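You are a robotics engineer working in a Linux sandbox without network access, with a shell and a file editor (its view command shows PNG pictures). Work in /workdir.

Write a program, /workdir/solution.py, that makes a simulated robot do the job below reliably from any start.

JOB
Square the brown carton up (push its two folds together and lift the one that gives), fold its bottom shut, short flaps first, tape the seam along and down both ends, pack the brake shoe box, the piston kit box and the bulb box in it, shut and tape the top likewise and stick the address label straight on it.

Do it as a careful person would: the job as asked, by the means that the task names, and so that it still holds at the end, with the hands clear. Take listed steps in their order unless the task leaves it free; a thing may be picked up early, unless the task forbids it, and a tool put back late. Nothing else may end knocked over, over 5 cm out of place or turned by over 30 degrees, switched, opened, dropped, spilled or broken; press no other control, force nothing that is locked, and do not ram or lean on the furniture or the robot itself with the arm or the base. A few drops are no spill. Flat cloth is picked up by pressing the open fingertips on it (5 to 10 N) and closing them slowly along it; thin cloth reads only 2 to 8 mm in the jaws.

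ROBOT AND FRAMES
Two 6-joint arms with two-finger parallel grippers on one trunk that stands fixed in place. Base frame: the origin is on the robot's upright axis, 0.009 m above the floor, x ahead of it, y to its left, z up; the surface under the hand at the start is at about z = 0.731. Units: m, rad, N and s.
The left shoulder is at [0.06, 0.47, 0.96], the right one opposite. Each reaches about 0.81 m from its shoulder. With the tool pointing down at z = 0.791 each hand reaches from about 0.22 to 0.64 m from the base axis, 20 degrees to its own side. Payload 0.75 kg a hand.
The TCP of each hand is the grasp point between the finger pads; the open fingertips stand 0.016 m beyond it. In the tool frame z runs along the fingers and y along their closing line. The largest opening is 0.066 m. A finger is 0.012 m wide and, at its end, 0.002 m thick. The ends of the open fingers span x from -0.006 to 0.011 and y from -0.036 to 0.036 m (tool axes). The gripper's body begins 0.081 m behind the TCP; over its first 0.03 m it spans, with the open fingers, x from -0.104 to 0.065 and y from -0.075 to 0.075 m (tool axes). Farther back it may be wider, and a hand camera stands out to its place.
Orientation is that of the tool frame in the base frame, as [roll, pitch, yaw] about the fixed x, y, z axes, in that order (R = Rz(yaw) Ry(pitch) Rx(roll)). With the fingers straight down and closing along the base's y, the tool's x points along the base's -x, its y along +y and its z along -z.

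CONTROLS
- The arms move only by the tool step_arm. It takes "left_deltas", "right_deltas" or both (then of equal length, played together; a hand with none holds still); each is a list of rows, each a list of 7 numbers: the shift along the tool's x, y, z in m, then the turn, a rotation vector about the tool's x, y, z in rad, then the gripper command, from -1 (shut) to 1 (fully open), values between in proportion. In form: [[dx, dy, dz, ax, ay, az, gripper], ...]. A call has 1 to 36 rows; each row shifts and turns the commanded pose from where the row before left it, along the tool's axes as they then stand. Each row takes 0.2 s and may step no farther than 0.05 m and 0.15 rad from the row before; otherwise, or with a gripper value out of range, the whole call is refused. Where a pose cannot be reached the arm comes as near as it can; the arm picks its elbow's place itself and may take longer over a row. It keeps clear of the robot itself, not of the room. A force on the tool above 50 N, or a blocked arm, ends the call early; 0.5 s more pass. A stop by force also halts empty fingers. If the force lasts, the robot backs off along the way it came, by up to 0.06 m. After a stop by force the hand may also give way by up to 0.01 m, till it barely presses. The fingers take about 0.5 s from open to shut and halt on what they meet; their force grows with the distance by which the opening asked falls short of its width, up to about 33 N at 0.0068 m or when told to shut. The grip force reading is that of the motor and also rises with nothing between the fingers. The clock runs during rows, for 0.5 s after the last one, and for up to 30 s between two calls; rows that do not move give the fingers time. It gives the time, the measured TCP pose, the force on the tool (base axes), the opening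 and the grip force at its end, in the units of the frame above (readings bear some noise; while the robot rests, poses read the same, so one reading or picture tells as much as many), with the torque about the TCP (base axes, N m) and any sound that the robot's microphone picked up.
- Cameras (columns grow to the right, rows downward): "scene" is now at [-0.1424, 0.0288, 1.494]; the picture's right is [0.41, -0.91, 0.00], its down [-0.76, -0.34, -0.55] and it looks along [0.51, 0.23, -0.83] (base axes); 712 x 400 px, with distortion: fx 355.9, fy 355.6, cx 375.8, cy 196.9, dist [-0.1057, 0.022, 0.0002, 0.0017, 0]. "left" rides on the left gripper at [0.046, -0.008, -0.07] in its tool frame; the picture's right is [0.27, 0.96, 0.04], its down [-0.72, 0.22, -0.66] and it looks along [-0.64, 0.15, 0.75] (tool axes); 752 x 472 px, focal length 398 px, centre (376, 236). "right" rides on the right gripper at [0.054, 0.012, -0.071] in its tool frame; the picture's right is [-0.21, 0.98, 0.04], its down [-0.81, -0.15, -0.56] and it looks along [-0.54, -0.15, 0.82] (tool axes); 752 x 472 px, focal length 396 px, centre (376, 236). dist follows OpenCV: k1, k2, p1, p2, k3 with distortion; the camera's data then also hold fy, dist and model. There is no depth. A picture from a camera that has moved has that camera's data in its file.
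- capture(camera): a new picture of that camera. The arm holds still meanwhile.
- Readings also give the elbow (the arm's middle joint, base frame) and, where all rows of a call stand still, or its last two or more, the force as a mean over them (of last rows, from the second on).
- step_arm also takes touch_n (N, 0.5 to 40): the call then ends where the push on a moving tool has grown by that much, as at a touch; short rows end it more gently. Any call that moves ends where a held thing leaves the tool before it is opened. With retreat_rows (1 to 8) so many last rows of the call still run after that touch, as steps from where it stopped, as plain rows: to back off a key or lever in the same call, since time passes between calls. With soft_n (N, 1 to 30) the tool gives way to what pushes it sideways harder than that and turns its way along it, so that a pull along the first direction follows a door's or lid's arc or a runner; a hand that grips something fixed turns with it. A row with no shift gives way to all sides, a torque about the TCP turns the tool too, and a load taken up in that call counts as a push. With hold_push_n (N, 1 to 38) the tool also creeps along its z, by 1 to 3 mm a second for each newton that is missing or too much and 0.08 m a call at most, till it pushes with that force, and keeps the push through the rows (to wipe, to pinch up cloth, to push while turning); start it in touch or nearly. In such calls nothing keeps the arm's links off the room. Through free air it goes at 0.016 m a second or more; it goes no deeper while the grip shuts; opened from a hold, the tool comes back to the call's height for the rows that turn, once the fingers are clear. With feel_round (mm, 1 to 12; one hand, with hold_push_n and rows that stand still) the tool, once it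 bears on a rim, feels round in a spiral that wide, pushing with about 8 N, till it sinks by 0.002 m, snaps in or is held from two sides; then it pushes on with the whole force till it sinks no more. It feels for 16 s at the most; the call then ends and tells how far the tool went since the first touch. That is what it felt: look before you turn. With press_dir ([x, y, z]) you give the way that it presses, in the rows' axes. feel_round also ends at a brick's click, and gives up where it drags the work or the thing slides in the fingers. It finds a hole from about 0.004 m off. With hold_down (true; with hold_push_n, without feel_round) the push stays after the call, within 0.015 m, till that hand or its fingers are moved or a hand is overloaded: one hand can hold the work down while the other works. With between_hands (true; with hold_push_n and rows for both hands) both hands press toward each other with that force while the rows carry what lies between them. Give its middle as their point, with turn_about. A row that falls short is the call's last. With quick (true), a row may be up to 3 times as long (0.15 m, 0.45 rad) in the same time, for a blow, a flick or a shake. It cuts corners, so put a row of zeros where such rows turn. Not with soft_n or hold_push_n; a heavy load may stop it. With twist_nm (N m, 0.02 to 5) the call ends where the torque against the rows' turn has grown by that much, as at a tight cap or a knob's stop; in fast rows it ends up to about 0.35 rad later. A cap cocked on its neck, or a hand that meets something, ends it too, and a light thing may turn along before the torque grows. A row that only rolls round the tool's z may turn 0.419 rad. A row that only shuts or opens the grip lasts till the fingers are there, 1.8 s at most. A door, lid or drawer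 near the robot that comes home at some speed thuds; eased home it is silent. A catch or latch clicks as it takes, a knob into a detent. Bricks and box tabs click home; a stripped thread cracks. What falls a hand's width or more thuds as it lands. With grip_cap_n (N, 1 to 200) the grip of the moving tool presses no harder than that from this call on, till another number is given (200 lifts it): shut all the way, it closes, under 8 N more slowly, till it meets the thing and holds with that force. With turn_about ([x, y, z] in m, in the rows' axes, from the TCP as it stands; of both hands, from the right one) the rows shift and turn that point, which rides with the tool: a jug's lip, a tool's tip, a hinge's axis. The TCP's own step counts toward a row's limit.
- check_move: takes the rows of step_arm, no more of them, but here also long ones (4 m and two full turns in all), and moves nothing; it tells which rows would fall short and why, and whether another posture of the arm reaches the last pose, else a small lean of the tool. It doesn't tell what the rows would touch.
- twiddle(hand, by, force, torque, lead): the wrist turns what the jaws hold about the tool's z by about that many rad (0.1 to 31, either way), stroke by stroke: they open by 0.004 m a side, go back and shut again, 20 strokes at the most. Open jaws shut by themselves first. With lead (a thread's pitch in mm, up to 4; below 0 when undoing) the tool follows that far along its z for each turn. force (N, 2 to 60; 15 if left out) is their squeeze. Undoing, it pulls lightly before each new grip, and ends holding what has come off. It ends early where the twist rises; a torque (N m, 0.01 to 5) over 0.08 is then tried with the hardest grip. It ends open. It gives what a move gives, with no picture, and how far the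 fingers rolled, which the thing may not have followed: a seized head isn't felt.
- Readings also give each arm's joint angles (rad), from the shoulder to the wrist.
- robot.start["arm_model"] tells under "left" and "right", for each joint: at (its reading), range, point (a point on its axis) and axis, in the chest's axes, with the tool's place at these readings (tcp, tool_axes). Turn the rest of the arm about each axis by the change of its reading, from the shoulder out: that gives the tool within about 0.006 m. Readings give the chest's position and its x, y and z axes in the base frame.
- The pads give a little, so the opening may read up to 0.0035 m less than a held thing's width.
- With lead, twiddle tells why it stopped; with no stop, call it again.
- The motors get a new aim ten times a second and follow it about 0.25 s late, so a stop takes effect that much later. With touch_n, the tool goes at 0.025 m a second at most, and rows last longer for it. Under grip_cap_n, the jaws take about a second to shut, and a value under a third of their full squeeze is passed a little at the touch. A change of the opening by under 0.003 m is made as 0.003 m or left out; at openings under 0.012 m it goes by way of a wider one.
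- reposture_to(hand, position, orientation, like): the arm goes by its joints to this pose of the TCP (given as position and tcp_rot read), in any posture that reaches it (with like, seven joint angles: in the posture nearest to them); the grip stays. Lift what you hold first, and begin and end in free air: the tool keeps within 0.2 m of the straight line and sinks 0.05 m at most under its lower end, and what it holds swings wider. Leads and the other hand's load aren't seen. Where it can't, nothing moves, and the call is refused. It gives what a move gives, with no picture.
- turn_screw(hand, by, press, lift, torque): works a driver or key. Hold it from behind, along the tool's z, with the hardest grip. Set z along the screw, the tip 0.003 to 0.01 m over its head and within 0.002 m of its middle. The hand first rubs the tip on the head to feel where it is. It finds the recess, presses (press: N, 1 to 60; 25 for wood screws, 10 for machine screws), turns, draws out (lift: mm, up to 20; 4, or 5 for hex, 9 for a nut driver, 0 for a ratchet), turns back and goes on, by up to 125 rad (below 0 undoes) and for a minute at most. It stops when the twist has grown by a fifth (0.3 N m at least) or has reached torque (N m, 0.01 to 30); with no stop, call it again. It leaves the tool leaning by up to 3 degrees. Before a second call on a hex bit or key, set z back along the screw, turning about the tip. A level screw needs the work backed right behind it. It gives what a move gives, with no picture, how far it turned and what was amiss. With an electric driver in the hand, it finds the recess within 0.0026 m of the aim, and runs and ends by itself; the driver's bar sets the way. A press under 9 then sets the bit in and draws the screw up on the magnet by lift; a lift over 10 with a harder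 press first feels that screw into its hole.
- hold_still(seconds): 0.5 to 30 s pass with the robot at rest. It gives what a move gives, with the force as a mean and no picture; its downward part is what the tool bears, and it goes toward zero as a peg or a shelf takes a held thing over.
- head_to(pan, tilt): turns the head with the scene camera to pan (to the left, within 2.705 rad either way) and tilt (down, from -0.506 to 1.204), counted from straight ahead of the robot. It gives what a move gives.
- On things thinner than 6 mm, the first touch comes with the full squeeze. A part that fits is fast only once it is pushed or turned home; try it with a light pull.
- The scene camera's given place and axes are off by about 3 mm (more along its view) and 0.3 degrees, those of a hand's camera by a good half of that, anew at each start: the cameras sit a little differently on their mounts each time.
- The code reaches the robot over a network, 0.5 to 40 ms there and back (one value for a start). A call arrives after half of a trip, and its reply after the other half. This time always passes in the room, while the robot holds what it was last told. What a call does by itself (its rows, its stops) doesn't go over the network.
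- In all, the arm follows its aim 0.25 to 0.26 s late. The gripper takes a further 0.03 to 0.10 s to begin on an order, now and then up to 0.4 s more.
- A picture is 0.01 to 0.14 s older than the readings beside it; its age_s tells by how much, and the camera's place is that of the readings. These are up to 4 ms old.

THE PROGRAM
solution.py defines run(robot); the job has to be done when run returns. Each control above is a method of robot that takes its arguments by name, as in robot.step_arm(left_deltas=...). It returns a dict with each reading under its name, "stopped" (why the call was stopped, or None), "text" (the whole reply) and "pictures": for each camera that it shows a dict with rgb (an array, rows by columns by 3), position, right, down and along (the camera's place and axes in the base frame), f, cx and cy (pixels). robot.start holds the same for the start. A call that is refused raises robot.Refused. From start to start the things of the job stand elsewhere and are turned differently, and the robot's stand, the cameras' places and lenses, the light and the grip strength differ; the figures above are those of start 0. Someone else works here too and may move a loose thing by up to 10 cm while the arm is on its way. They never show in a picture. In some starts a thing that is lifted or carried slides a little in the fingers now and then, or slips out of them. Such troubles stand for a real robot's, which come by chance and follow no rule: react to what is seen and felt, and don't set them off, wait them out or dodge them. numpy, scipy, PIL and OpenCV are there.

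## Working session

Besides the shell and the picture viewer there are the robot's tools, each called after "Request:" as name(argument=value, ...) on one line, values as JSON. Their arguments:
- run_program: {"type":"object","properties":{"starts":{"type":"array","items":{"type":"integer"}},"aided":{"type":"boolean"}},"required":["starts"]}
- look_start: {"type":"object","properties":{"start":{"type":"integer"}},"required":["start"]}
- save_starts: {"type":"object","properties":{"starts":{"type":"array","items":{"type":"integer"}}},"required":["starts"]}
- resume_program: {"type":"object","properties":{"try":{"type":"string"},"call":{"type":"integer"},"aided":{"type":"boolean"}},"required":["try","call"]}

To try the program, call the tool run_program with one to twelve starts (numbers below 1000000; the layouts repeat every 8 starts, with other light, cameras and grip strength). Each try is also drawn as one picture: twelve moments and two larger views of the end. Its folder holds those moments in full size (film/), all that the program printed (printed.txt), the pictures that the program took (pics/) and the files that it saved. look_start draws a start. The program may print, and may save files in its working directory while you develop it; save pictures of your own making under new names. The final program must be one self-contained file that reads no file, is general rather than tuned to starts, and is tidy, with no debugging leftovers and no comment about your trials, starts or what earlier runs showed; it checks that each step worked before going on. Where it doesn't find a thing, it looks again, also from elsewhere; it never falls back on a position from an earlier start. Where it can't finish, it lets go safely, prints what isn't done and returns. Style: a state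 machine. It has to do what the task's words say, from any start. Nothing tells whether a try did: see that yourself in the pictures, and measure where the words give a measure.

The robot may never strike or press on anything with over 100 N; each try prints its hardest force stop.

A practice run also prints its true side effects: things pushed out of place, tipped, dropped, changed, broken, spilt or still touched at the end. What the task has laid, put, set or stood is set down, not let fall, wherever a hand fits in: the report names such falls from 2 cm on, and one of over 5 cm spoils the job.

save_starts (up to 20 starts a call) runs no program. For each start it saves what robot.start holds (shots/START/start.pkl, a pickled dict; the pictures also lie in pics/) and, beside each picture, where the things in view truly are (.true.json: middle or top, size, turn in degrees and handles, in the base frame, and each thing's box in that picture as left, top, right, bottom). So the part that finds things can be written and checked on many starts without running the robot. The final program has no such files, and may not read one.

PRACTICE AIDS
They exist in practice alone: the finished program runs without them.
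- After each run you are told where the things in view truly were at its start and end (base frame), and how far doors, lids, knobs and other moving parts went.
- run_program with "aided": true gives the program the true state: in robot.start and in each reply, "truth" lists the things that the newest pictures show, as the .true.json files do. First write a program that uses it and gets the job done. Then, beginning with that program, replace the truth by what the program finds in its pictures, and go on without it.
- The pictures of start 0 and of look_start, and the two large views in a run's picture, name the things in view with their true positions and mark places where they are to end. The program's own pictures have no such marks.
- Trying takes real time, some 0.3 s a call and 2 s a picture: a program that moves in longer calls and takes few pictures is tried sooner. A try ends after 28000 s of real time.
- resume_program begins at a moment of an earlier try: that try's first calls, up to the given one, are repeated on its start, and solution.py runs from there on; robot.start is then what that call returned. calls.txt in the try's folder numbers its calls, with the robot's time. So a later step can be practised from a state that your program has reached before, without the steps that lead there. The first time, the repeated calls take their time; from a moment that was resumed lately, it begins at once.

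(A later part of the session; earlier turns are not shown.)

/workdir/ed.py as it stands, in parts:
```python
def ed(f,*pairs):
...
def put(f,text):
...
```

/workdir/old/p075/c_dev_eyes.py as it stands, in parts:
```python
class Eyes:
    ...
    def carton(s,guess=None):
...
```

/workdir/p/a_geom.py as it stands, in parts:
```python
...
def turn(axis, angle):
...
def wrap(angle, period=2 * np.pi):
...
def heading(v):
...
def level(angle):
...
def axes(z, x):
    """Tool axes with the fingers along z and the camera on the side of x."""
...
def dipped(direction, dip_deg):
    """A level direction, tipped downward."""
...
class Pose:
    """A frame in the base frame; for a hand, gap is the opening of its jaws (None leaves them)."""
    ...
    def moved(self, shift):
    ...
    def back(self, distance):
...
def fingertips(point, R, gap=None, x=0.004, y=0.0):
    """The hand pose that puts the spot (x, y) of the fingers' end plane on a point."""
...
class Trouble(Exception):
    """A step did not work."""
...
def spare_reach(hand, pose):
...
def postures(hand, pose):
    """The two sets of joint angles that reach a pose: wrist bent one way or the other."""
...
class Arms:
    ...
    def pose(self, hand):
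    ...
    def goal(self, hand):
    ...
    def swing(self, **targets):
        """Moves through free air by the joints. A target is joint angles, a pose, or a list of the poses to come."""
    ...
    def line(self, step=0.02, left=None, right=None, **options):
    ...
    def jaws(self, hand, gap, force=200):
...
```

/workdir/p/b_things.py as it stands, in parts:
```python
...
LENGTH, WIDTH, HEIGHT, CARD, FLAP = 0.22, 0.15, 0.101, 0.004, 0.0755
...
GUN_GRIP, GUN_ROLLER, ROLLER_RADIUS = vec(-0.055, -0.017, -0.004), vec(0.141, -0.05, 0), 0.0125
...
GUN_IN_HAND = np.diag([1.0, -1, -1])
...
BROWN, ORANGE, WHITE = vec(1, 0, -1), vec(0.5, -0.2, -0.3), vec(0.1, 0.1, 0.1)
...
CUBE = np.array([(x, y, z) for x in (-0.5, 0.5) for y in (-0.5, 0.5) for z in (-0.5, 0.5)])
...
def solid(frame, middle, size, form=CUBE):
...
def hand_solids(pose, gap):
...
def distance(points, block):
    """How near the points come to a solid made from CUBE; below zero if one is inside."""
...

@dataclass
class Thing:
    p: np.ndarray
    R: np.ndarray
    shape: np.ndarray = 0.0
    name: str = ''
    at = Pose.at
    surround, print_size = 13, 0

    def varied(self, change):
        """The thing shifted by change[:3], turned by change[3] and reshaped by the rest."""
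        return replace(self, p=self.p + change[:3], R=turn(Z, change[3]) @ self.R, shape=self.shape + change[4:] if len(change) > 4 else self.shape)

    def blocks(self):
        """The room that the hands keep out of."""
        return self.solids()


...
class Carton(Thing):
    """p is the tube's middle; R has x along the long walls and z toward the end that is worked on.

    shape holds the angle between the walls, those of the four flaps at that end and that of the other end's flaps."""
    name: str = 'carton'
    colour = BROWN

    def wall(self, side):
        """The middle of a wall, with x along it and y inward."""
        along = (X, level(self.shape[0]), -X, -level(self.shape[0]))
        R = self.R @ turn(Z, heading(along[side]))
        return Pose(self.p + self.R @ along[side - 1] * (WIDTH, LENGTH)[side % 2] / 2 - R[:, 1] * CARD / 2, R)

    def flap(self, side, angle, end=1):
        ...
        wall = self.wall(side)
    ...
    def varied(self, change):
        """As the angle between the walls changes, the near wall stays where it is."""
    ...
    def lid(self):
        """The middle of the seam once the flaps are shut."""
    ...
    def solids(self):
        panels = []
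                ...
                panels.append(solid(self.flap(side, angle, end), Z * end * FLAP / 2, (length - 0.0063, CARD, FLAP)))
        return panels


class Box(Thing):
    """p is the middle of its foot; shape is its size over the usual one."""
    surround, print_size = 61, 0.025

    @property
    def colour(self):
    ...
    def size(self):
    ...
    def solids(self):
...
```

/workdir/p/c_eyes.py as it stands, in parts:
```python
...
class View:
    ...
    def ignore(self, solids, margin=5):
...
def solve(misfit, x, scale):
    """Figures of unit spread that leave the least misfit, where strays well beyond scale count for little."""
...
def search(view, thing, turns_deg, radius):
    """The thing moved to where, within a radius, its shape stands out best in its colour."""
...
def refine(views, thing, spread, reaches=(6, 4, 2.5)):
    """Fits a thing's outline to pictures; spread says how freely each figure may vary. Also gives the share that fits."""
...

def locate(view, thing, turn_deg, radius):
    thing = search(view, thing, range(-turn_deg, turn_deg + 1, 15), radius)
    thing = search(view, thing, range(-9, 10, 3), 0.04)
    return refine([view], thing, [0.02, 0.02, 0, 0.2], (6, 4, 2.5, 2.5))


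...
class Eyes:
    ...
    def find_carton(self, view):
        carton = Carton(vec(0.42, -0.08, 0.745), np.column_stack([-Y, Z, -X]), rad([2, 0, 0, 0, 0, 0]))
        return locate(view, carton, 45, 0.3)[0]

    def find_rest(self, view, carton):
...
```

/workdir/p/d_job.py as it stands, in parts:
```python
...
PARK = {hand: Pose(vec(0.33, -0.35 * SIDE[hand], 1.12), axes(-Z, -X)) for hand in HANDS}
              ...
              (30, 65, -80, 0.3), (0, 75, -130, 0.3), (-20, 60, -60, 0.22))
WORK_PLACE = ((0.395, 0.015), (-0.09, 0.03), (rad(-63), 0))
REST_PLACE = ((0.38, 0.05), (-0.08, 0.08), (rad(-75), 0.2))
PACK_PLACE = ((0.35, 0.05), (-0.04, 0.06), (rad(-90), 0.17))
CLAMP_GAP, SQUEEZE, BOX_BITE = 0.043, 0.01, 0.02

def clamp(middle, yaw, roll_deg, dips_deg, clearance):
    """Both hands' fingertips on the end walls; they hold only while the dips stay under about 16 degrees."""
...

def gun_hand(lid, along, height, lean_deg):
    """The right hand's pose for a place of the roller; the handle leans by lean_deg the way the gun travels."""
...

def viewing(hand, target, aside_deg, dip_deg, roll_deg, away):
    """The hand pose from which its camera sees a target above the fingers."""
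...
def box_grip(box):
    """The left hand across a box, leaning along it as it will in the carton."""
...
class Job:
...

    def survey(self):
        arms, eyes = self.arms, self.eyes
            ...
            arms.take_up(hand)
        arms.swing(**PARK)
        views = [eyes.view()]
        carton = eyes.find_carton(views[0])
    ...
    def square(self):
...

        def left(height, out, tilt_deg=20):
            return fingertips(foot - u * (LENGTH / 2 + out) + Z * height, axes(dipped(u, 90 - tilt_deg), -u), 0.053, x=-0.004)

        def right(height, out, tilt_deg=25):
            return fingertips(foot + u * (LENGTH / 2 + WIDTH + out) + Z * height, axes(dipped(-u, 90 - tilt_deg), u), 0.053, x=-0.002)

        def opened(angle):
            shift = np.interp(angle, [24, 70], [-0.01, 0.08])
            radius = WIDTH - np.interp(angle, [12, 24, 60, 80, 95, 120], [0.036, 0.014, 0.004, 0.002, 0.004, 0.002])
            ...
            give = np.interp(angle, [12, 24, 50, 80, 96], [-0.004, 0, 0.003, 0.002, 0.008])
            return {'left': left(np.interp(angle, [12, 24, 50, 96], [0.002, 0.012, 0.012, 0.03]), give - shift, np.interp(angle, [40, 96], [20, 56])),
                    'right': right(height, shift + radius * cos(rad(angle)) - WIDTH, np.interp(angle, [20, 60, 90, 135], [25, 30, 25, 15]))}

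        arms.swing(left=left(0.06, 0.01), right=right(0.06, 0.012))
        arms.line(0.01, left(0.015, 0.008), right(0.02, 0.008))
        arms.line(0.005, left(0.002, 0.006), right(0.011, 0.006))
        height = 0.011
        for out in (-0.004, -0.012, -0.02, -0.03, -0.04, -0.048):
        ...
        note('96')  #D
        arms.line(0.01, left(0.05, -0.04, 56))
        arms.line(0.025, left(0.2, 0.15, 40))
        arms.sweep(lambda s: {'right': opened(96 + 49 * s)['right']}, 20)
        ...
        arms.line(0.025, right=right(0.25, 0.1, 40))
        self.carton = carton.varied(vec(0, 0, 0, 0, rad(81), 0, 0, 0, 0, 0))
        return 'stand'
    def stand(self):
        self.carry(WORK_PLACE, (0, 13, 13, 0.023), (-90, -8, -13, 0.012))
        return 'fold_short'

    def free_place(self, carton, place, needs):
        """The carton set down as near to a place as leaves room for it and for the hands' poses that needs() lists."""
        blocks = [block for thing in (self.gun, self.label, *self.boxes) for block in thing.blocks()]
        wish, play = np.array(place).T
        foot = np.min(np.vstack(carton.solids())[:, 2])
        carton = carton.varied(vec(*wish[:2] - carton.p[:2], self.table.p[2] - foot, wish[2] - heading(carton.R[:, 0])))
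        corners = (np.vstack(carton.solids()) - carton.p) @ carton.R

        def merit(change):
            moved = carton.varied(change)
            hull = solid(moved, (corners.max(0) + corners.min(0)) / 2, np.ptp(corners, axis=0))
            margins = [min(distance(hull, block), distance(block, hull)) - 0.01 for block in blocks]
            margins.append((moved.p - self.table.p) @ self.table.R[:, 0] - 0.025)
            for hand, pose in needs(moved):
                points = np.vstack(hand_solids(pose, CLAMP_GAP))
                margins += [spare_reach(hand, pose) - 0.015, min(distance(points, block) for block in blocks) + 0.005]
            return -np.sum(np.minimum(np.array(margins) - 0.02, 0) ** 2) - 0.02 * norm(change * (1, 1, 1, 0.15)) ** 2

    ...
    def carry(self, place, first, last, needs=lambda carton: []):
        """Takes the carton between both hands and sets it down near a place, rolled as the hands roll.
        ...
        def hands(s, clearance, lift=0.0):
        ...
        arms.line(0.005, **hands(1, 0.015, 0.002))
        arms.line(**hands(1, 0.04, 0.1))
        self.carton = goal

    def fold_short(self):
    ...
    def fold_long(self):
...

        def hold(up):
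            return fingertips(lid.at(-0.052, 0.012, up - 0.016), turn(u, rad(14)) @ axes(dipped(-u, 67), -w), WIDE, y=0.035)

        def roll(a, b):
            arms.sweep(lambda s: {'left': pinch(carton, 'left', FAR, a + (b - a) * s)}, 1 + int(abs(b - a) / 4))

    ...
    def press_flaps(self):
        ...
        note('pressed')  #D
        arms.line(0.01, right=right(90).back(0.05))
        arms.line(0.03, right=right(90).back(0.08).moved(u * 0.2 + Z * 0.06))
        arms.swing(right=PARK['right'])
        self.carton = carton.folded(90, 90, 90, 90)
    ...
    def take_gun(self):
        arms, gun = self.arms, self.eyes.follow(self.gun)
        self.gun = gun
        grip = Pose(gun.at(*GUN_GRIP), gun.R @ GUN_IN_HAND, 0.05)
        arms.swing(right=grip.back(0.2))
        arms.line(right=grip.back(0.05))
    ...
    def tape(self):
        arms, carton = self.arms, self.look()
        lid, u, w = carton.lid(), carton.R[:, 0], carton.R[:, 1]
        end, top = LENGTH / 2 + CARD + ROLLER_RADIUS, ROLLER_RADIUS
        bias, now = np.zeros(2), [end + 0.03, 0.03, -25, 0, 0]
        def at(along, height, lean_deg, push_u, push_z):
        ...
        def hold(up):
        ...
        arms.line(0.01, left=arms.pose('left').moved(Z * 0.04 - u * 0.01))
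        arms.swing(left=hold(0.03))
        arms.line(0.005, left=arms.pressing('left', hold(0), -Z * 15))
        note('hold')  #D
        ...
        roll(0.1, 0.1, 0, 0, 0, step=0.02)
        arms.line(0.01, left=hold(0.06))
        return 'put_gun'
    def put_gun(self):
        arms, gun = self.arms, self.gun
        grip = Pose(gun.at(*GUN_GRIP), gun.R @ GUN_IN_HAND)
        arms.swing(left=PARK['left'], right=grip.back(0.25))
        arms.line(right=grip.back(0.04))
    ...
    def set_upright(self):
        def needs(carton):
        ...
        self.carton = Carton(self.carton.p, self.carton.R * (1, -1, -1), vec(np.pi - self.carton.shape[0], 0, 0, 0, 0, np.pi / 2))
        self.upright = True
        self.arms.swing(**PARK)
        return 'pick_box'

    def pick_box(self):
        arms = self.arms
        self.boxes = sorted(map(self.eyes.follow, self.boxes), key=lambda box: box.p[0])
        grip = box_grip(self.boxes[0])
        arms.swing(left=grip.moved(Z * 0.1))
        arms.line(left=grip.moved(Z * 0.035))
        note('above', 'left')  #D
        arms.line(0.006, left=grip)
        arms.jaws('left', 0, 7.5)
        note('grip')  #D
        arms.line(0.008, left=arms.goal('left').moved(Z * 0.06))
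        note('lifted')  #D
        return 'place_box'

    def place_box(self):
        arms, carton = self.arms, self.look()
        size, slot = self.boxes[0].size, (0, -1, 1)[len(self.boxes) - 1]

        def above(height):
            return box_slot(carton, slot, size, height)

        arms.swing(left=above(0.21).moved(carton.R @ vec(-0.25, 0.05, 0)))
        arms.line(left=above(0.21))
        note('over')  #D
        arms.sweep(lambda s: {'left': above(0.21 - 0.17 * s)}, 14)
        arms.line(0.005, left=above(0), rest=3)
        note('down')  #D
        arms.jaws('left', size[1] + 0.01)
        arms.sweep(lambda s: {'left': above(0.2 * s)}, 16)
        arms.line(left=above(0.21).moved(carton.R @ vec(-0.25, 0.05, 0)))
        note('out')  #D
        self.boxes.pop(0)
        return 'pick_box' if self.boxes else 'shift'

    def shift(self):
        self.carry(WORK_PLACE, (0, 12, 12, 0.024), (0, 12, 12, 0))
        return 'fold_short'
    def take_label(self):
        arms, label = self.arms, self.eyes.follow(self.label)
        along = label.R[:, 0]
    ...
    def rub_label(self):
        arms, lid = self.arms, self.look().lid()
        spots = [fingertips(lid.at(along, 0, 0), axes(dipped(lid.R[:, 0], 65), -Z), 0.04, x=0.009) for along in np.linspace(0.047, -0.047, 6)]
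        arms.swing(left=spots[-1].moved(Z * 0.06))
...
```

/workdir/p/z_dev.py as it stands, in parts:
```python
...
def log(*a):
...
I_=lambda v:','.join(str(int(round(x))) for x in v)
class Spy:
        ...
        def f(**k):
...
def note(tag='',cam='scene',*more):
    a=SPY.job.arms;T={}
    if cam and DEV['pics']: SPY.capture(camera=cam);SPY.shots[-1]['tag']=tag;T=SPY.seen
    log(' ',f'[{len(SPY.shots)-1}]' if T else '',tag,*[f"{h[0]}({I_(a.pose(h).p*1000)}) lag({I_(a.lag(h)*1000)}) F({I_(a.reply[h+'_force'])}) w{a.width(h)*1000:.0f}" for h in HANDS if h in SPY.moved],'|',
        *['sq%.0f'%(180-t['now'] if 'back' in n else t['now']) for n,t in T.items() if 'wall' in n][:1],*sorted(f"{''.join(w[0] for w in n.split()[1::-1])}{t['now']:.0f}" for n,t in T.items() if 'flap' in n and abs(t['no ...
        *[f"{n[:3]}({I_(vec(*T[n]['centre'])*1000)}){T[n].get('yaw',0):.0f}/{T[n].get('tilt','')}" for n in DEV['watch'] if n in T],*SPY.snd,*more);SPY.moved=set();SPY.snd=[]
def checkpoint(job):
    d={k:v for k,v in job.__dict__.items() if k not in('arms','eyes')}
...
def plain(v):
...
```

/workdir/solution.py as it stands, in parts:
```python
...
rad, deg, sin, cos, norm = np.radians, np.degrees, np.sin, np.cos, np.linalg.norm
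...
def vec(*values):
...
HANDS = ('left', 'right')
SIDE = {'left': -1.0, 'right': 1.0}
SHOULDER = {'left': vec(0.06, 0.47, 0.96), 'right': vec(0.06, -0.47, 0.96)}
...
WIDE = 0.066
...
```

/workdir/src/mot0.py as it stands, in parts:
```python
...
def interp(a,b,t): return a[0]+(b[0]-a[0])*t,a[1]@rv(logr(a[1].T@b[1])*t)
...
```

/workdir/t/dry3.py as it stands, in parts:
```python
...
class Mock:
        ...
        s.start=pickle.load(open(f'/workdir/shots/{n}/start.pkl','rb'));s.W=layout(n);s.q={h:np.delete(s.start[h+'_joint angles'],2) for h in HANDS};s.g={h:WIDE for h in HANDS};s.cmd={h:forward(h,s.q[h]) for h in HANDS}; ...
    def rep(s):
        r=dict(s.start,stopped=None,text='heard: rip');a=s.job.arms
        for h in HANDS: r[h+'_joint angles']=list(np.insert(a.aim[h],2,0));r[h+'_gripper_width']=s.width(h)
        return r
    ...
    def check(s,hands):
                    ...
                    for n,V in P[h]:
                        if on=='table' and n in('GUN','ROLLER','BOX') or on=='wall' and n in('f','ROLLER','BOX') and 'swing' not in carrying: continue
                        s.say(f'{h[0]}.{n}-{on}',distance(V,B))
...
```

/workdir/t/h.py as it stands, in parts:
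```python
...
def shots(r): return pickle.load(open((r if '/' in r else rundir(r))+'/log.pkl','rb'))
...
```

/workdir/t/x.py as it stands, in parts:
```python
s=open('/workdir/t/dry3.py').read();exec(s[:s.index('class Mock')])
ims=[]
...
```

```bash
cd /workdir && PYTHONPATH=. python3 - <<'E'
from ed import *
ed('b_things.py','''@dataclass
class Thing:''','''def room(hand, pose, blocks):
    """The least of a hand pose's margins: to the end of its reach, to its joints' ends and to the blocks."""
    reach = spare_reach(hand, pose) - 0.008
    if reach <= 0:
        return reach
    points = np.vstack([(part[:, None] + part[::2]).reshape(-1, 3) / 2 for part in hand_solids(pose, pose.gap or 0)] + hand_solids(pose, pose.gap or 0))
    return min(reach, max(map(joint_room, postures(hand, pose))) / 6, *(distance(points, block) for block in (DECK, *blocks)))


def roomiest(hand, poses, blocks, enough=0.008):
    """The first of the poses that has enough room, or else the one with the most."""
    return max(poses, key=lambda pose: min(room(hand, pose, blocks), enough))


@dataclass
class Thing:''','''DRUM = ''','''DECK = vec(-0.13, 0, 0.54) + CUBE * (0.6, 1.2, 0.6)
DRUM = ''',
'''    surround, print_size = 13, 0
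''','''    surround, print_size = 13, 0
    spread = (0.02, 0.02, 0, 0.2)
''','''    surround, print_size = 61, 0.025
''','''    surround, print_size = 61, 0.025
    spread = (0.01, 0.01, 0, 0.2, 0.04)
''','''    colour = BROWN

''','''    colour = BROWN
    spread = (0.02, 0.02, 0, 0.2, 0.1, 0.15, 0.15, 0.15, 0.15, 0.02)

''','''        return panels
''','''        return panels

    def blocks(self):
        corners = (np.vstack(self.solids()) - self.p) @ self.R
        return [solid(self, (corners.max(0) + corners.min(0)) / 2, np.ptp(corners, axis=0))]
''')
put('c_eyes.py','''def locate(view, thing, turn_deg, radius):
    """Seeks a thing within a radius and so many degrees of where it is thought to be."""
    thing = search(view, thing, range(-turn_deg, turn_deg + 1, 15), radius)
    return refine(view, search(view, thing, range(-9, 10, 3), 0.04))
''')
put('c_eyes.py','''def refine(view, thing):
    """Fits a thing's outline to a picture, and gives the share of the outline that is found there."""
    basis = np.diag(thing.spread)[np.nonzero(thing.spread)]
    x = np.zeros(len(basis))

    def misfit(values):
        return edges.misfit(np.vstack(thing.varied(values @ basis).solids()))

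    for reach in (20, 14, 8, 4, 2.5) if view.name in HANDS else (8, 6, 4, 2.5, 2.5):
        edges = view.edges(thing.varied(x @ basis), reach)
        x = solve(misfit, x, reach / 4)
    return thing.varied(x @ basis), np.sum(np.abs(misfit(x)) < 1.25) / max(20, edges.sought)
''')
ed('c_eyes.py','''        return locate(view, carton, 45, 0.3)[0]
''','''        found, share = locate(view, carton, 45, 0.3)
        return found.varied(vec(0, 0, 0, 0, *carton.shape - found.shape))

    def follow(self, thing, camera='scene', masks=()):
        """The thing as it stands now."""
        view = self.view(camera)
        view.ignore(masks, 3)
        found, share = refine(view, thing)
        if share < 0.85:
            found, share = max((found, share), locate(view, thing, 30, 0.14), key=lambda fit: fit[1])
        seen(thing, found, share)  #D
        return found
''')
ed('z_dev.py','def checkpoint','''def seen(g,f,share,*more):
    SPY.shots[-1].update(guess=plain(g),found=plain(f),tag='look '+f.name)
    note(f"look {f.name[:5]}({I_([*f.p*1000,deg(heading(f.R[:,0]))])}) by({I_([*(f.p-g.p)[:2]*1000,deg(wrap(heading(f.R[:,0])-heading(g.R[:,0])))])}) {I_(deg(f.shape)) if np.ndim(f.shape) else ''} {share:.2f}",'',*more)
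def checkpoint''',"a=SPY.job.arms;T={}","a=SPY.job.arms;T=SPY.seen if cam=='' else {}","if T else ''","if cam is not None else ''")
put('d_job.py','''def box_grip(box, way, lean_deg, from_end=0.036, dip_deg=65):
    """The left hand across a box, dipped along it one way or the other and leaning toward the robot."""
    (length, width, height), along = box.size, box.R[:, 0] * way * -np.sign(box.R[1, 0])
    lean = rad(lean_deg) * np.sign(np.cross(Z, along) @ (box.p - SHOULDER['left']))
    jut = (BOX_BITE + width / 2 * abs(sin(lean))) * np.tan(lean)
    top = Pose(box.p + along * (length / 2 - from_end) + Z * height, turn(along, lean))
    gap = width * cos(lean) + abs(jut) + 0.016
    return top @ fingertips(-Z * BOX_BITE - np.cross(Z, along) * jut / 2, axes(dipped(along, dip_deg), -along), gap, x=0)
''')
ed('d_job.py','''def viewing(''','''def steady(lid, up):
    """The left hand on the lid's far corner, out of the gun's way."""
    away = lid.R @ level(rad(112))
    return fingertips(lid.at(-0.092, 0.058, up), axes(dipped(-away, 55), np.cross(Z, away)), 0)


def viewing(''',
'''        def hold(up):
            away = -u * cos(rad(70)) + w * sin(rad(70))
            return fingertips(lid.at(-0.085, 0.058, up), axes(dipped(-away, 55), np.cross(Z, away)), 0)

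''','','arms.swing(left=hold(0.03))','arms.swing(left=steady(lid, 0.03))',"'left', hold(0), -Z * 15","'left', steady(lid, 0), -Z * 15",'left=hold(0.06))','left=steady(lid, 0.05))',
'lid, u, w = carton.lid(), carton.R[:, 0], carton.R[:, 1]\n        end, top','lid, u = carton.lid(), carton.R[:, 0]\n        end, top',
'WORK_PLACE = ((0.395, 0.015), (-0.09, 0.03), (rad(-63), 0))','WORK_PLACE = ((0.385, 0.03), (-0.085, 0.03), (rad(-63), 0.05))',
'''    def survey(self):''','''    def inspect(self, hand, thing, away=0.24):
        """Looks at a thing closely with a hand's camera."""
        poses = [viewing(hand, thing.p, 0, dip_deg, 0, away) for dip_deg in (70, 60, 50, 40, 33)]
        self.arms.swing(**{hand: roomiest(hand, poses, self.blocks() + self.carton.blocks(), 0.02)})
        return self.eyes.follow(thing, hand)

    def blocks(self, but=None):
        return [block for thing in (self.gun, self.label, *self.boxes) if thing is not but for block in thing.blocks()]

    def survey(self):''',
'''        def left(height, out, tilt_deg=20):
            return fingertips(foot - u * (LENGTH / 2 + out) + Z * height, axes(dipped(u, 90 - tilt_deg), -u), 0.053, x=-0.004)

        def right(height, out, tilt_deg=25):
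            return fingertips(foot + u * (LENGTH / 2 + WIDTH + out) + Z * height, axes(dipped(-u, 90 - tilt_deg), u), 0.053, x=-0.002)
''','''        slide = np.clip(foot[1] + 0.04, 0.04, 0.085)

        def at_fold(hand, height, out, tilt_deg, aside, gap):
            outward, fold = SIDE[hand] * u, LENGTH / 2 + WIDTH * (hand == 'right')
            spot = foot + outward * (fold + out) + np.cross(Z, u) * aside + Z * height
            return fingertips(spot, axes(dipped(-outward, 90 - tilt_deg), outward), gap, x=-0.003 + SIDE[hand] * 0.001)

        spans = {hand: max(FOLD_SPANS, key=lambda span: min(0.003, room(hand, at_fold(hand, 0.008, 0.005, 22, *span), self.blocks()))) for hand in HANDS}
        log(spans)  #D

        def left(height, out, tilt_deg=18):
            return at_fold('left', height, out, tilt_deg, *spans['left'])

        def right(height, out, tilt_deg=25):
            return at_fold('right', height, out, tilt_deg, *spans['right'])
''','[-0.01, 0.08])','[-0.01, slide])',
'np.interp(angle, [12, 24, 50, 96], [0.002, 0.012, 0.012, 0.03]), give - shift, np.interp(angle, [40, 96], [20, 56]))','np.interp(angle, [12, 24, 50, 96], [0.002, 0.012, 0.012, 0.036]), give - shift, np.interp(angle, [30, 80], [18, 36]))',
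'''        arms.swing(left=left(0.06, 0.01), right=right(0.06, 0.012))
        arms.line(0.01, left(0.015, 0.008), right(0.02, 0.008))
        arms.line(0.005, left(0.002, 0.006), right(0.011, 0.006))
''','''        arms.swing(left=left(0.08, 0.005), right=right(0.08, 0.005, 20))
        arms.line(0.01, left(0.002, 0.005), right(0.011, 0.005, 20), rest=2)
''','''        arms.line(0.01, left(0.05, -0.04, 56))
''','''        arms.line(0.01, left(0.06, 0.04 - slide, 36))
''','CLAMP_GAP, SQUEEZE','FOLD_SPANS = ((0, 0.053), (0.01, 0.036), (-0.01, 0.036), (0.018, 0.02), (-0.018, 0.02))\nCLAMP_GAP, SQUEEZE',
'''        self.carton = carton.varied(vec(0, 0, 0, 0, rad(81), 0, 0, 0, 0, 0))''','''        arms.swing(**PARK)
        self.carton = carton.varied(vec(*u * slide, 0, rad(81), 0, 0, 0, 0, 0))''',
'''        arms.line(0.03, right=right(90).back(0.08).moved(u * 0.2 + Z * 0.06))
''','''        arms.swing(right=arms.aim['right'] - vec(0.6, 0.1, 0, 0, 0, 0))
''','axes(dipped(lid.R[:, 0], 65), -Z), 0.04','axes(dipped(lid.R[:, 0], 50), -Z), 0.04',
'self.carry(WORK_PLACE, (0, 13, 13, 0.023), (-90, -8, -13, 0.012))','self.carry(WORK_PLACE, (0, 13, 13, 0.023), (-90, -8, -13, 0.012), self.work_needs)',
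'self.carry(WORK_PLACE, (0, 12, 12, 0.024), (0, 12, 12, 0))','self.carry(WORK_PLACE, (0, 12, 12, 0.024), (0, 12, 12, 0), self.work_needs)',
'''    def free_place(self''','''    def work_needs(self, carton):
        turning = clamp(carton.at(0, 0.03, 0), heading(carton.R[:, 0]), 60, (12, 12), 0.01)
        return [('left', steady(carton.lid(), 0.03)), *({} if self.upright else turning).items()]

    def free_place(self''',
'''        blocks = [block for thing in (self.gun, self.label, *self.boxes) for block in thing.blocks()]
        wish, play''','''        blocks = self.blocks()
        wish, play''','''        corners = (np.vstack(carton.solids()) - carton.p) @ carton.R

''','''
''','''hull = solid(moved, (corners.max(0) + corners.min(0)) / 2, np.ptp(corners, axis=0))''','hull, = moved.blocks()',
'''            for hand, pose in needs(moved):
                points = np.vstack(hand_solids(pose, CLAMP_GAP))
                margins += [spare_reach(hand, pose) - 0.015, min(distance(points, block) for block in blocks) + 0.005]
''','''            margins += [room(hand, pose, blocks) for hand, pose in needs(moved)]
''','distance(block, hull)) - 0.01 for','distance(block, hull)) for',
'''        arms.line(**hands(1, 0.04, 0.1))
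''','''        arms.line(**hands(1, 0.04, 0.1))
        arms.swing(**PARK)
''','''        self.upright = True
        self.arms.swing(**PARK)
''','''        self.upright = True
''',
'''        arms, gun = self.arms, self.eyes.follow(self.gun)
        self.gun = gun
        grip = Pose(gun.at(*GUN_GRIP), gun.R @ GUN_IN_HAND, 0.05)
''','''        self.gun = self.inspect('right', self.eyes.follow(self.gun), 0.3)
        arms, grip = self.arms, gun_grip(self.gun, 0.05)
''','''        arms, gun = self.arms, self.gun
        grip = Pose(gun.at(*GUN_GRIP), gun.R @ GUN_IN_HAND)
''','''        arms, grip = self.arms, gun_grip(self.gun)
''','''def gun_hand(''','''def gun_grip(gun, gap=None):
    """The right hand on the handle, a little askew if the wrist could not turn far enough otherwise."""
    return roomiest('right', [Pose(gun.at(*GUN_GRIP), turn(Z, skew) @ gun.R @ GUN_IN_HAND, gap) for skew in rad([0, 4, -4, 8, -8])], [])


def gun_hand(''',
"arms, label = self.arms, self.eyes.follow(self.label)","arms, label = self.arms, self.inspect('left', self.eyes.follow(self.label))",
'''        note('out')  #D
''','''        note('out')  #D
        arms.swing(left=PARK['left'])
''')
put('d_job.py','''    def pick_box(self):
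        """Takes the nearest box; one that cannot be taken as it must be held in the carton is first brought closer."""
        self.boxes = sorted(map(self.eyes.follow, self.boxes), key=lambda box: box.p[0])
        box = self.boxes[0] = self.inspect('left', self.boxes[0])
        arms, blocks = self.arms, self.blocks(but=box) + self.carton.blocks()

        def best(grips):
            return roomiest('left', [grip for grip in grips if grip.gap <= max(WIDE + 0.012, box.size[1] + 0.018)], blocks, 0.005)

        grip = best(box_grip(box, way, lean) for way in (1, -1) for lean in range(0, 21, 4))
        fetch = room('left', grip, blocks) < 0
        log('room', room('left', grip, blocks), grip.gap)  #D
        if fetch:
            grip = best(box_grip(box, way, lean, box.size[0] - 0.025, dip) for way in (1, -1) for lean in range(0, 29, 4) for dip in (65, 57, 50, 45))
        arms.swing(left=grip.back(0.09))
        arms.line(0.01, left=grip, rest=2)
        note('around', 'left')  #D
        arms.jaws('left', 0, 7.5)
        note('grip', 'left')  #D
        if fetch:
            nearer = level(heading(SHOULDER['left'] - box.p) + 0.3) * 0.09
            arms.line(0.006, left=arms.goal('left').moved(nearer + Z * 0.002))
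            arms.jaws('left', WIDE)
            arms.line(0.01, left=arms.goal('left').back(0.09))
            arms.swing(left=PARK['left'])
            self.boxes[0] = box.varied(vec(*nearer, 0))
            return 'pick_box'
        arms.line(0.008, left=arms.goal('left').back(0.03).moved(Z * 0.04))
        note('lifted', 'left')  #D
        return 'place_box'
''')
s=open('t/dry3.py').read()
s=s.replace("    def rep(s):","    def rep(s):\n        if s.g['left']>0.01: s.held={}\n        if s.t>1500: raise Trouble('loop')").replace("if on=='table' and n in('GUN','ROLLER','BOX')","if on=='table' and (n in('GUN','ROLLER','BOX') or st=='square')")
open('t/dry3.py','w').write(s)
E
time OPENBLAS_NUM_THREADS=1 python3 t/dry3.py -t 4
```

```text
L0 t=813 views 18 (385,-75,-66) (413,-80,-75) (317,-60,-80) (385,-85,-66)
  square: r.f-gun 3@32
  press_flaps: r.f-l.f -4@27, r.rail-l.wrist -1@27, r.cam-l.rail -1@25, r.f-flap -0@28, r.rail-l.motor 1@28
  tape: r.GUN-l.arm 3@46
  place_box^: l.cam-flap -1@11, l.cam-wall -1@11, l.wrist-flap -0@11, l.rail-flap -1@11
  pick_box^: l.f-feeder 2@15
  shift^: l.f-flap 0@27
  press_flaps^: r.cam-l.rail 4@25, r.f-flap -1@28
  take_label^: l.motor-wall 4@6, l.f-feeder -2@7
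L1 t=829 views 20 (365,-55,-66) (363,-53,-86) (350,-40,-100) (355,-55,-66)
  press_flaps: r.f-l.f -4@27, r.rail-l.wrist -1@27, r.cam-l.rail -1@25, r.f-flap 1@28, r.rail-l.motor 1@28, r.cam-l.motor 2@28
  tape: r.reach 1@46, r.GUN-l.arm 4@49
  tip_over: l.rail-deck -1@18
  place_box^: l.cam-flap -1@10, l.cam-wall -1@11, l.wrist-flap 1@11, l.rail-flap -1@11
  pick_box^: l.f-table 1@15
  shift^: r.cam-gun -11@25
  press_flaps^: r.cam-l.rail 4@25, r.f-flap 1@28
  take_label^: l.f-feeder -2@7
L2 t=818 views 18 (385,-75,-66) (380,-80,-86) (367,-40,-90) (385,-85,-66)
  press_flaps: r.f-l.f -5@27, r.rail-l.wrist -1@25, r.cam-l.rail -1@25, r.f-flap -0@28, r.rail-l.motor 1@28
  tape: r.GUN-l.arm 3@46
  place_box^: l.cam-flap -1@10, l.cam-wall -1@11, l.wrist-flap 1@11, l.rail-flap -1@11
  pick_box^: l.f-feeder 1@15, l.f-table 2@15
  shift^: l.f-flap -1@27
  press_flaps^: r.cam-l.rail 4@25, r.f-flap -1@28
  take_label^: l.f-feeder -2@7
L3 t=826 views 20 (375,-65,-66) (397,-53,-86) (367,-40,-90) (375,-65,-66)
  press_flaps: r.f-l.f -4@27, r.rail-l.wrist -1@27, r.cam-l.rail -1@25, r.f-flap 1@28, r.rail-l.motor 1@28
  place_box^: l.cam-flap -1@11, l.cam-wall -1@11, l.wrist-flap 1@11, l.rail-flap -1@11
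  pick_box^: l.f-feeder 1@15
  press_flaps^: r.cam-l.rail 4@25, r.f-flap 0@28
  take_label^: l.f-feeder -2@7
L4 t=486 views 16 (385,-85,-63) (380,-80,-86) (300,-60,-90)
  square: r.f-gun -2@29
  press_flaps: r.f-l.f -5@27, r.rail-l.wrist -1@25, r.cam-l.rail -1@25, r.f-flap -2@28, r.rail-l.motor 3@28
  place_box^: l.cam-flap -1@10, l.cam-wall -1@11, l.wrist-flap -0@11, l.rail-flap -1@10
  pick_box^: l.reach -7@14
  pick_box: the left hand cannot reach [0.547 0.054 0.802] [15]
L5 t=849 views 18 (385,-85,-63) (397,-80,-75) (367,-40,-90) (385,-85,-63)
  press_flaps: r.f-l.f -5@27, r.rail-l.wrist -1@25, r.cam-l.rail -1@25, r.f-flap -2@28, r.rail-l.motor 3@28
  set_upright: l.cam-pis -4@24
  place_box^: l.cam-flap -1@14, l.cam-wall -1@11, l.wrist-flap -0@11, l.rail-flap -1@11
  pick_box^: l.f-table -0@15, l.f-feeder 3@15
  shift^: l.f-flap -2@27
  press_flaps^: r.cam-l.rail 4@25, r.f-flap -2@28
  take_label^: l.f-feeder -2@7
L6 t=823 views 16 (385,-75,-66) (380,-107,-86) (333,-40,-80) (385,-85,-66)
  square: l.reach 2@28, l.q2 2@29
  press_flaps: r.f-l.f -4@27, r.rail-l.wrist -1@27, r.cam-l.rail -1@25, r.f-flap -0@28, r.rail-l.motor 1@28
  place_box^: l.cam-flap -1@14, l.cam-wall -1@11, l.wrist-flap 1@11, l.rail-flap -1@11
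  pick_box^: l.f-feeder -0@15
  shift^: l.f-flap -1@27
  press_flaps^: r.cam-l.rail 4@25, r.f-flap -1@28
  take_label^: l.motor-wall 3@6, l.f-feeder -2@7
L7 t=811 views 16 (385,-105,-63) (380,-107,-86) (300,-80,-90) (385,-85,-66)
  square: l.q2 4@29
  press_flaps: r.f-l.f -5@27, r.rail-l.wrist -1@25, r.cam-l.rail -1@25, r.f-flap -2@28
  place_box^: l.cam-flap -1@14, l.cam-wall -1@11, l.wrist-flap -0@11, l.rail-flap -1@14
  press_flaps^: r.cam-l.rail 4@25, r.f-flap -1@28
  take_label^: l.motor-wall 3@6, l.f-feeder -2@7
real	0m43.759s
user	1m21.897s
sys	0m0.446s
```

```bash
cd /workdir && PYTHONPATH=. python3 - <<'E'
from ed import *
ed('d_job.py','arms.line(**hands(1, 0.04, 0.1))','arms.line(**hands(1, 0.03, 0.14))','arms.line(0.01, right=right(90).back(0.05))','arms.line(0.01, right=right(90).back(0.05).moved(u * 0.02))')
E
cat LD; ./mk2 -stop take_gun
```

```text
#!/usr/bin/env python3
# log with unchanged tokens dropped. LD [run] [-p keep positions]
import sys,glob,re
a=[x for x in sys.argv[1:] if x[0]!='-']
run=sorted(glob.glob('/workdir/runs/'+(a[0] if a else '')+'*'))[-1];last={}
for l in open(run+'/log.txt'):
    l=l.rstrip()
    if '|' in l:
        h,t=l.split('|',1);out=[]
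        if '-p' not in sys.argv: h=re.sub(r' F\([^)]*\)','',re.sub(r' ([lr])\([^)]*\) lag',r' \1',h))
        for w in t.split():
            m=re.match(r'([a-z]{3}\(|sq|[bt][lrfb])(.*)',w)
            if m and re.search(r'\d',w):
                v=[int(x) for x in re.findall(r'-?\d+',w)];o=last.get(m.group(1))
                if o and len(o)==len(v) and max(abs(x-y) for x,y in zip(o,v))<=1: continue
                last[m.group(1)]=v
            out.append(w)
        l=h+'| '+' '.join(out)
    print(l[:260])
```

Request:
run_program(starts=[9,10,12,15], aided=true)

```text
start 9: the program ran to its end; ended at 182 s after 100 calls; force stops 0; side effects: none; picture: runs/077_start9/film.png
truly, at the start (base frame, m): brake shoe box middle [0.297, 0.317, 0.769], turned -70.0 degrees; brown carton inside top [0.302, 0.033, 0.827], turned -64.0 degrees; piston kit box middle [0.38, 0.297, 0.77], turned -79.0 degrees; bulb box middle [0.448, 0.305, 0.767], turned -91.0 degrees; address label middle [0.546, 0.308, 0.824], turned -106.0 degrees; brown carton left bottom flap middle [0.25, 0.047, 0.757], turned to 0.0 degrees (shut 90.0, open 0.0); brown carton front bottom flap middle [0.262, 0.014, 0.75], turned to 0.0 degrees (shut 90.0, open 0.0); brown carton left wall middle [0.326, 0.084, 0.757], turned to 2.0 degrees (shut 90.0, open 0.0); brown carton back bottom flap middle [0.328, -0.121, 0.759], turned to 0.0 degrees (shut 90.0, open 0.0); brown carton back wall middle [0.408, -0.082, 0.759], turned to 178.0 degrees (shut 90.0, open 0.0); brown carton left top flap middle [0.403, 0.122, 0.757], turned to 0.0 degrees (shut 90.0, open 0.0); brown carton front top flap middle [0.422, 0.092, 0.75], turned to 0.0 degrees (shut 90.0, open 0.0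); brown carton back top flap middle [0.488, -0.042, 0.759], turned to 0.0 degrees (shut 90.0, open 0.0); label feeder middle [0.571, 0.301, 0.786], turned -106.0 degrees; carton leaflet middle [0.689, -0.02, 0.881], turned -89.0 degrees; red tape gun middle [0.474, -0.348, 0.777], turned 41.0 degrees
truly, at the end (base frame, m): brown carton middle [0.359, -0.091, 0.875], turned -14.0 degrees; brake shoe box middle [0.297, 0.317, 0.769], turned -70.0 degrees; brown carton inside top [0.378, -0.017, 0.919], turned -14.0 degrees; piston kit box middle [0.38, 0.297, 0.77], turned -79.0 degrees; bulb box middle [0.448, 0.305, 0.767], turned -91.0 degrees; address label middle [0.546, 0.308, 0.824], turned -106.0 degrees; brown carton front bottom flap middle [0.359, -0.09, 0.964], turned to 0.7 degrees (shut 90.0, open 0.0); brown carton right bottom flap middle [0.519, -0.063, 0.96], turned to -1.4 degrees (shut 90.0, open 0.0); red tape gun middle [0.474, -0.348, 0.777], turned 41.0 degrees; brown carton left bottom flap middle [0.302, -0.005, 0.96], turned to -1.4 degrees (shut 90.0, open 0.0); brown carton back bottom flap middle [0.462, 0.021, 0.964], turned to 0.9 degrees (shut 90.0, open 0.0); brown carton right wall middle [0.519, -0.063, 0.875], turned to 61.0 degrees (shut 90.0, open 0.0); brown carton left wall middle [0.303, -0.006, 0.875], turned to 61.0 degrees (shut 90.0, open 0.0); brown carton front top flap middle [0.359, -0.091, 0.786], turned to 0.3 degrees (shut 90.0, open 0.0); label feeder middle [0.571, 0.301, 0.786], turned -106.0 degrees; brown carton back wall middle [0.463, 0.022, 0.875], turned to 119.0 degrees (shut 90.0, open 0.0)
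truly, parts that move: brown carton left bottom flap turns from 90 (shut) to 0 (open) degrees: 0 at the start, -1.7 to 4.1 on the way, -1.4 at the end; brown carton front bottom flap turns from 90 (shut) to 0 (open) degrees: 0 at the start, -0.6 to 4.7 on the way, 0.7 at the end; brown carton left wall turns from 90 (shut) to 0 (open) degrees: 2 at the start, 2 to 135 on the way, 61 at the end; brown carton back bottom flap turns from 90 (shut) to 0 (open) degrees: 0 at the start, -0.5 to 5.3 on the way, 0.9 at the end; brown carton back wall turns from 90 (shut) to 0 (open) degrees: 178 at the start, 45 to 178 on the way, 119 at the end; brown carton left top flap turns from 90 (shut) to 0 (open) degrees: 0 at the start, 0 to 0 on the way, -0 at the end; brown carton front top flap turns from 90 (shut) to 0 (open) degrees: 0 at the start, -0.7 to 0.5 on the way, 0.3 at the end; brown carton back top flap turns from 90 (shut) to 0 (open) degrees: 0 at the start, -0.4 to 0.9 on the way, -0.1 at the end
EXCEPTION

start 10: the program ran to its end; ended at 275 s after 139 calls; force stops 1, the hardest at 50 N; side effects: pa carton left bottom is still touched; picture: runs/077_start10/film.png
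truly, at the start (base frame, m): brown carton middle [0.442, -0.044, 0.735], turned -92.0 degrees; brake shoe box middle [0.481, 0.22, 0.755], turned -77.0 degrees; brown carton inside top [0.398, -0.042, 0.812], turned -92.0 degrees; piston kit box middle [0.571, 0.183, 0.756], turned -102.0 degrees; bulb box middle [0.65, 0.227, 0.753], turned -93.0 degrees; address label middle [0.742, 0.218, 0.809], turned -97.0 degrees; brown carton back bottom flap middle [0.347, -0.19, 0.744], turned to 0.0 degrees (shut 90.0, open 0.0); brown carton front bottom flap middle [0.353, -0.04, 0.735], turned to 0.0 degrees (shut 90.0, open 0.0); brown carton left bottom flap middle [0.359, -0.005, 0.742], turned to 0.0 degrees (shut 90.0, open 0.0); brown carton back wall middle [0.436, -0.194, 0.744], turned to 178.0 degrees (shut 90.0, open 0.0); brown carton left wall middle [0.444, -0.009, 0.742], turned to 2.0 degrees (shut 90.0, open 0.0); brown carton back top flap middle [0.524, -0.198, 0.744], turned to 0.0 degrees (shut 90.0, open 0.0); brown carton left top flap middle [0.528, -0.013, 0.742], turned to 0.0 degrees (shut 90.0, open 0.0); brown carton front top flap middle [0.531, -0.048, 0.735], turned to 0.0 degrees (shut 90.0, open 0.0)
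truly, at the end (base frame, m): brown carton middle [0.398, -0.113, 0.883], turned -41.0 degrees; brake shoe box middle [0.481, 0.22, 0.755], turned -77.0 degrees; brown carton inside top [0.441, -0.047, 0.925], turned -41.0 degrees; piston kit box middle [0.571, 0.183, 0.756], turned -102.0 degrees; bulb box middle [0.65, 0.227, 0.753], turned -93.0 degrees; brown carton left bottom flap middle [0.37, 0.013, 0.936], turned to 31.0 degrees (shut 90.0, open 0.0); brown carton front bottom flap middle [0.382, -0.097, 0.969], turned to -1.2 degrees (shut 90.0, open 0.0); brown carton back bottom flap middle [0.492, 0.012, 0.969], turned to -1.4 degrees (shut 90.0, open 0.0); brown carton right bottom flap middle [0.502, -0.097, 0.974], turned to 48.9 degrees (shut 90.0, open 0.0); brown carton left wall middle [0.371, 0.012, 0.855], turned to 85.8 degrees (shut 90.0, open 0.0); brown carton back wall middle [0.507, -0.005, 0.883], turned to 94.2 degrees (shut 90.0, open 0.0); brown carton right wall middle [0.534, -0.13, 0.911], turned to 85.8 degrees (shut 90.0, open 0.0); brown carton front top flap middle [0.414, -0.129, 0.797], turned to 0.1 degrees (shut 90.0, open 0.0); brown carton left top flap middle [0.387, -0.003, 0.773], turned to 0.9 degrees (shut 90.0, open 0.0); brown carton back top flap middle [0.523, -0.02, 0.797], turned to -0.3 degrees (shut 90.0, open 0.0); brown carton right top flap middle [0.55, -0.146, 0.829], turned to -0.8 degrees (shut 90.0, open 0.0)
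truly, parts that move: brown carton back bottom flap turns from 90 (shut) to 0 (open) degrees: 0 at the start, -9.9 to 4.7 on the way, -1.4 at the end; brown carton front bottom flap turns from 90 (shut) to 0 (open) degrees: 0 at the start, -11.9 to 0.8 on the way, -1.2 at the end; brown carton left bottom flap turns from 90 (shut) to 0 (open) degrees: 0 at the start, 0 to 74.6 on the way, 31 at the end; brown carton back wall turns from 90 (shut) to 0 (open) degrees: 178 at the start, 45 to 178 on the way, 94.2 at the end; brown carton left wall turns from 90 (shut) to 0 (open) degrees: 2 at the start, 2 to 135 on the way, 85.8 at the end; brown carton back top flap turns from 90 (shut) to 0 (open) degrees: 0 at the start, -0.3 to 17.3 on the way, -0.3 at the end; brown carton left top flap turns from 90 (shut) to 0 (open) degrees: 0 at the start, 0 to 4.3 on the way, 0.9 at the end; brown carton front top flap turns from 90 (shut) to 0 (open) degrees: 0 at the start, 0 to 9.9 on the way, 0.1 at the end

start 12: the program ran to its end; ended at 185 s after 98 calls; force stops 0; side effects: none; picture: runs/077_start12/film.png
truly, at the start (base frame, m): brown carton middle [0.413, -0.099, 0.747], turned -83.0 degrees; brake shoe box middle [0.404, 0.141, 0.767], turned -93.0 degrees; brown carton inside top [0.369, -0.105, 0.824], turned -83.0 degrees; piston kit box middle [0.57, 0.072, 0.769], turned 48.0 degrees; bulb box middle [0.506, 0.171, 0.765], turned 95.0 degrees; address label middle [0.685, 0.166, 0.82], turned -104.0 degrees; brown carton front bottom flap middle [0.325, -0.11, 0.747], turned to 0.0 degrees (shut 90.0, open 0.0); brown carton left bottom flap middle [0.324, -0.075, 0.754], turned to 0.0 degrees (shut 90.0, open 0.0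); brown carton back bottom flap middle [0.344, -0.259, 0.756], turned to 0.0 degrees (shut 90.0, open 0.0); brown carton left wall middle [0.408, -0.064, 0.754], turned to 2.0 degrees (shut 90.0, open 0.0); brown carton back wall middle [0.432, -0.248, 0.756], turned to 178.0 degrees (shut 90.0, open 0.0); brown carton left top flap middle [0.493, -0.054, 0.754], turned to 0.0 degrees (shut 90.0, open 0.0); brown carton front top flap middle [0.501, -0.088, 0.747], turned to 0.0 degrees (shut 90.0, open 0.0); brown carton back top flap middle [0.52, -0.237, 0.756], turned to 0.0 degrees (shut 90.0, open 0.0); red tape gun middle [0.387, -0.441, 0.774], turned -45.0 degrees
truly, at the end (base frame, m): brown carton middle [0.4, -0.147, 0.872], turned -18.0 degrees; brake shoe box middle [0.404, 0.141, 0.767], turned -93.0 degrees; brown carton inside top [0.424, -0.074, 0.916], turned -18.0 degrees; piston kit box middle [0.57, 0.072, 0.769], turned 48.0 degrees; bulb box middle [0.506, 0.171, 0.765], turned 95.0 degrees; address label middle [0.685, 0.166, 0.82], turned -104.0 degrees; brown carton front bottom flap middle [0.401, -0.146, 0.961], turned to 1.4 degrees (shut 90.0, open 0.0); brown carton left bottom flap middle [0.35, -0.059, 0.957], turned to -1.3 degrees (shut 90.0, open 0.0); brown carton right bottom flap middle [0.562, -0.13, 0.957], turned to 1.4 degrees (shut 90.0, open 0.0); red tape gun middle [0.387, -0.441, 0.774], turned -45.0 degrees; brown carton left wall middle [0.351, -0.06, 0.872], turned to 59.6 degrees (shut 90.0, open 0.0); brown carton back bottom flap middle [0.513, -0.043, 0.961], turned to -0.3 degrees (shut 90.0, open 0.0); brown carton front top flap middle [0.4, -0.148, 0.783], turned to -1.4 degrees (shut 90.0, open 0.0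); brown carton right wall middle [0.563, -0.131, 0.872], turned to 59.6 degrees (shut 90.0, open 0.0); brown carton back wall middle [0.513, -0.044, 0.872], turned to 120.4 degrees (shut 90.0, open 0.0); brown carton left top flap middle [0.351, -0.06, 0.787], turned to 0.0 degrees (shut 90.0, open 0.0)
truly, parts that move: brown carton front bottom flap turns from 90 (shut) to 0 (open) degrees: 0 at the start, -0.4 to 3.1 on the way, 1.4 at the end; brown carton left bottom flap turns from 90 (shut) to 0 (open) degrees: 0 at the start, -1.3 to 3.8 on the way, -1.3 at the end; brown carton back bottom flap turns from 90 (shut) to 0 (open) degrees: 0 at the start, -0.3 to 0.1 on the way, -0.3 at the end; brown carton left wall turns from 90 (shut) to 0 (open) degrees: 2 at the start, 2 to 135 on the way, 59.6 at the end; brown carton back wall turns from 90 (shut) to 0 (open) degrees: 178 at the start, 45 to 178 on the way, 120.4 at the end; brown carton left top flap turns from 90 (shut) to 0 (open) degrees: 0 at the start, 0 to 0 on the way, 0 at the end; brown carton front top flap turns from 90 (shut) to 0 (open) degrees: 0 at the start, -3.9 to 0.1 on the way, -1.4 at the end; brown carton back top flap turns from 90 (shut) to 0 (open) degrees: 0 at the start, -0.3 to 1.3 on the way, -0.3 at the end
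EXCEPTION

start 15: the program ran to its end; ended at 160 s after 75 calls; force stops 0; side effects: none; picture: runs/077_start15/film.png
truly, at the start (base frame, m): brown carton middle [0.45, -0.102, 0.735], turned -104.0 degrees; brake shoe box middle [0.383, 0.111, 0.753], turned -89.0 degrees; brown carton inside top [0.406, -0.091, 0.812], turned -104.0 degrees; piston kit box middle [0.535, 0.115, 0.755], turned 61.0 degrees; bulb box middle [0.459, 0.134, 0.751], turned 67.0 degrees; address label middle [0.654, 0.095, 0.808], turned -104.0 degrees; brown carton front bottom flap middle [0.363, -0.08, 0.735], turned to 0.0 degrees (shut 90.0, open 0.0); brown carton left bottom flap middle [0.376, -0.047, 0.742], turned to 0.0 degrees (shut 90.0, open 0.0); brown carton back bottom flap middle [0.327, -0.225, 0.744], turned to 0.0 degrees (shut 90.0, open 0.0); brown carton left wall middle [0.458, -0.067, 0.742], turned to 2.0 degrees (shut 90.0, open 0.0); brown carton back wall middle [0.413, -0.247, 0.744], turned to 178.0 degrees (shut 90.0, open 0.0); brown carton left top flap middle [0.54, -0.088, 0.742], turned to 0.0 degrees (shut 90.0, open 0.0); brown carton front top flap middle [0.536, -0.123, 0.735], turned to 0.0 degrees (shut 90.0, open 0.0); brown carton back top flap middle [0.499, -0.269, 0.744], turned to 0.0 degrees (shut 90.0, open 0.0); carton leaflet middle [0.716, -0.246, 0.866], turned -104.0 degrees; label feeder middle [0.679, 0.088, 0.771], turned -104.0 degrees
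truly, at the end (base frame, m): brown carton middle [0.452, -0.06, 0.756], turned -106.0 degrees; brake shoe box middle [0.383, 0.114, 0.753], turned -89.0 degrees; brown carton inside top [0.405, -0.062, 0.832], turned -106.0 degrees; piston kit box middle [0.535, 0.115, 0.755], turned 61.0 degrees; bulb box middle [0.459, 0.134, 0.751], turned 67.0 degrees; address label middle [0.654, 0.095, 0.808], turned -104.0 degrees; brown carton back wall middle [0.412, -0.199, 0.804], turned to 151.9 degrees (shut 90.0, open 0.0); brown carton back bottom flap middle [0.327, -0.174, 0.804], turned to 0.0 degrees (shut 90.0, open 0.0); brown carton back top flap middle [0.498, -0.223, 0.803], turned to 0.1 degrees (shut 90.0, open 0.0); brown carton right wall middle [0.402, -0.234, 0.757], turned to 28.1 degrees (shut 90.0, open 0.0); brown carton right bottom flap middle [0.321, -0.21, 0.756], turned to -0.0 degrees (shut 90.0, open 0.0); red tape gun middle [0.412, -0.495, 0.762], turned -113.0 degrees; brown carton right top flap middle [0.484, -0.257, 0.756], turned to -0.0 degrees (shut 90.0, open 0.0)
truly, parts that move: brown carton front bottom flap turns from 90 (shut) to 0 (open) degrees: 0 at the start, 0 to 0.9 on the way, 0.9 at the end; brown carton left bottom flap turns from 90 (shut) to 0 (open) degrees: 0 at the start, 0 to 0.1 on the way, 0.1 at the end; brown carton back bottom flap turns from 90 (shut) to 0 (open) degrees: 0 at the start, 0 to 0 on the way, 0 at the end; brown carton left wall turns from 90 (shut) to 0 (open) degrees: 2 at the start, 2 to 89.4 on the way, 28.1 at the end; brown carton back wall turns from 90 (shut) to 0 (open) degrees: 178 at the start, 90.6 to 178 on the way, 151.9 at the end; brown carton left top flap turns from 90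 (shut) to 0 (open) degrees: 0 at the start, 0 to 0 on the way, 0 at the end; brown carton front top flap turns from 90 (shut) to 0 (open) degrees: 0 at the start, 0 to 0.4 on the way, 0.4 at the end; brown carton back top flap turns from 90 (shut) to 0 (open) degrees: 0 at the start, 0 to 0.1 on the way, 0.1 at the end
EXCEPTION
```

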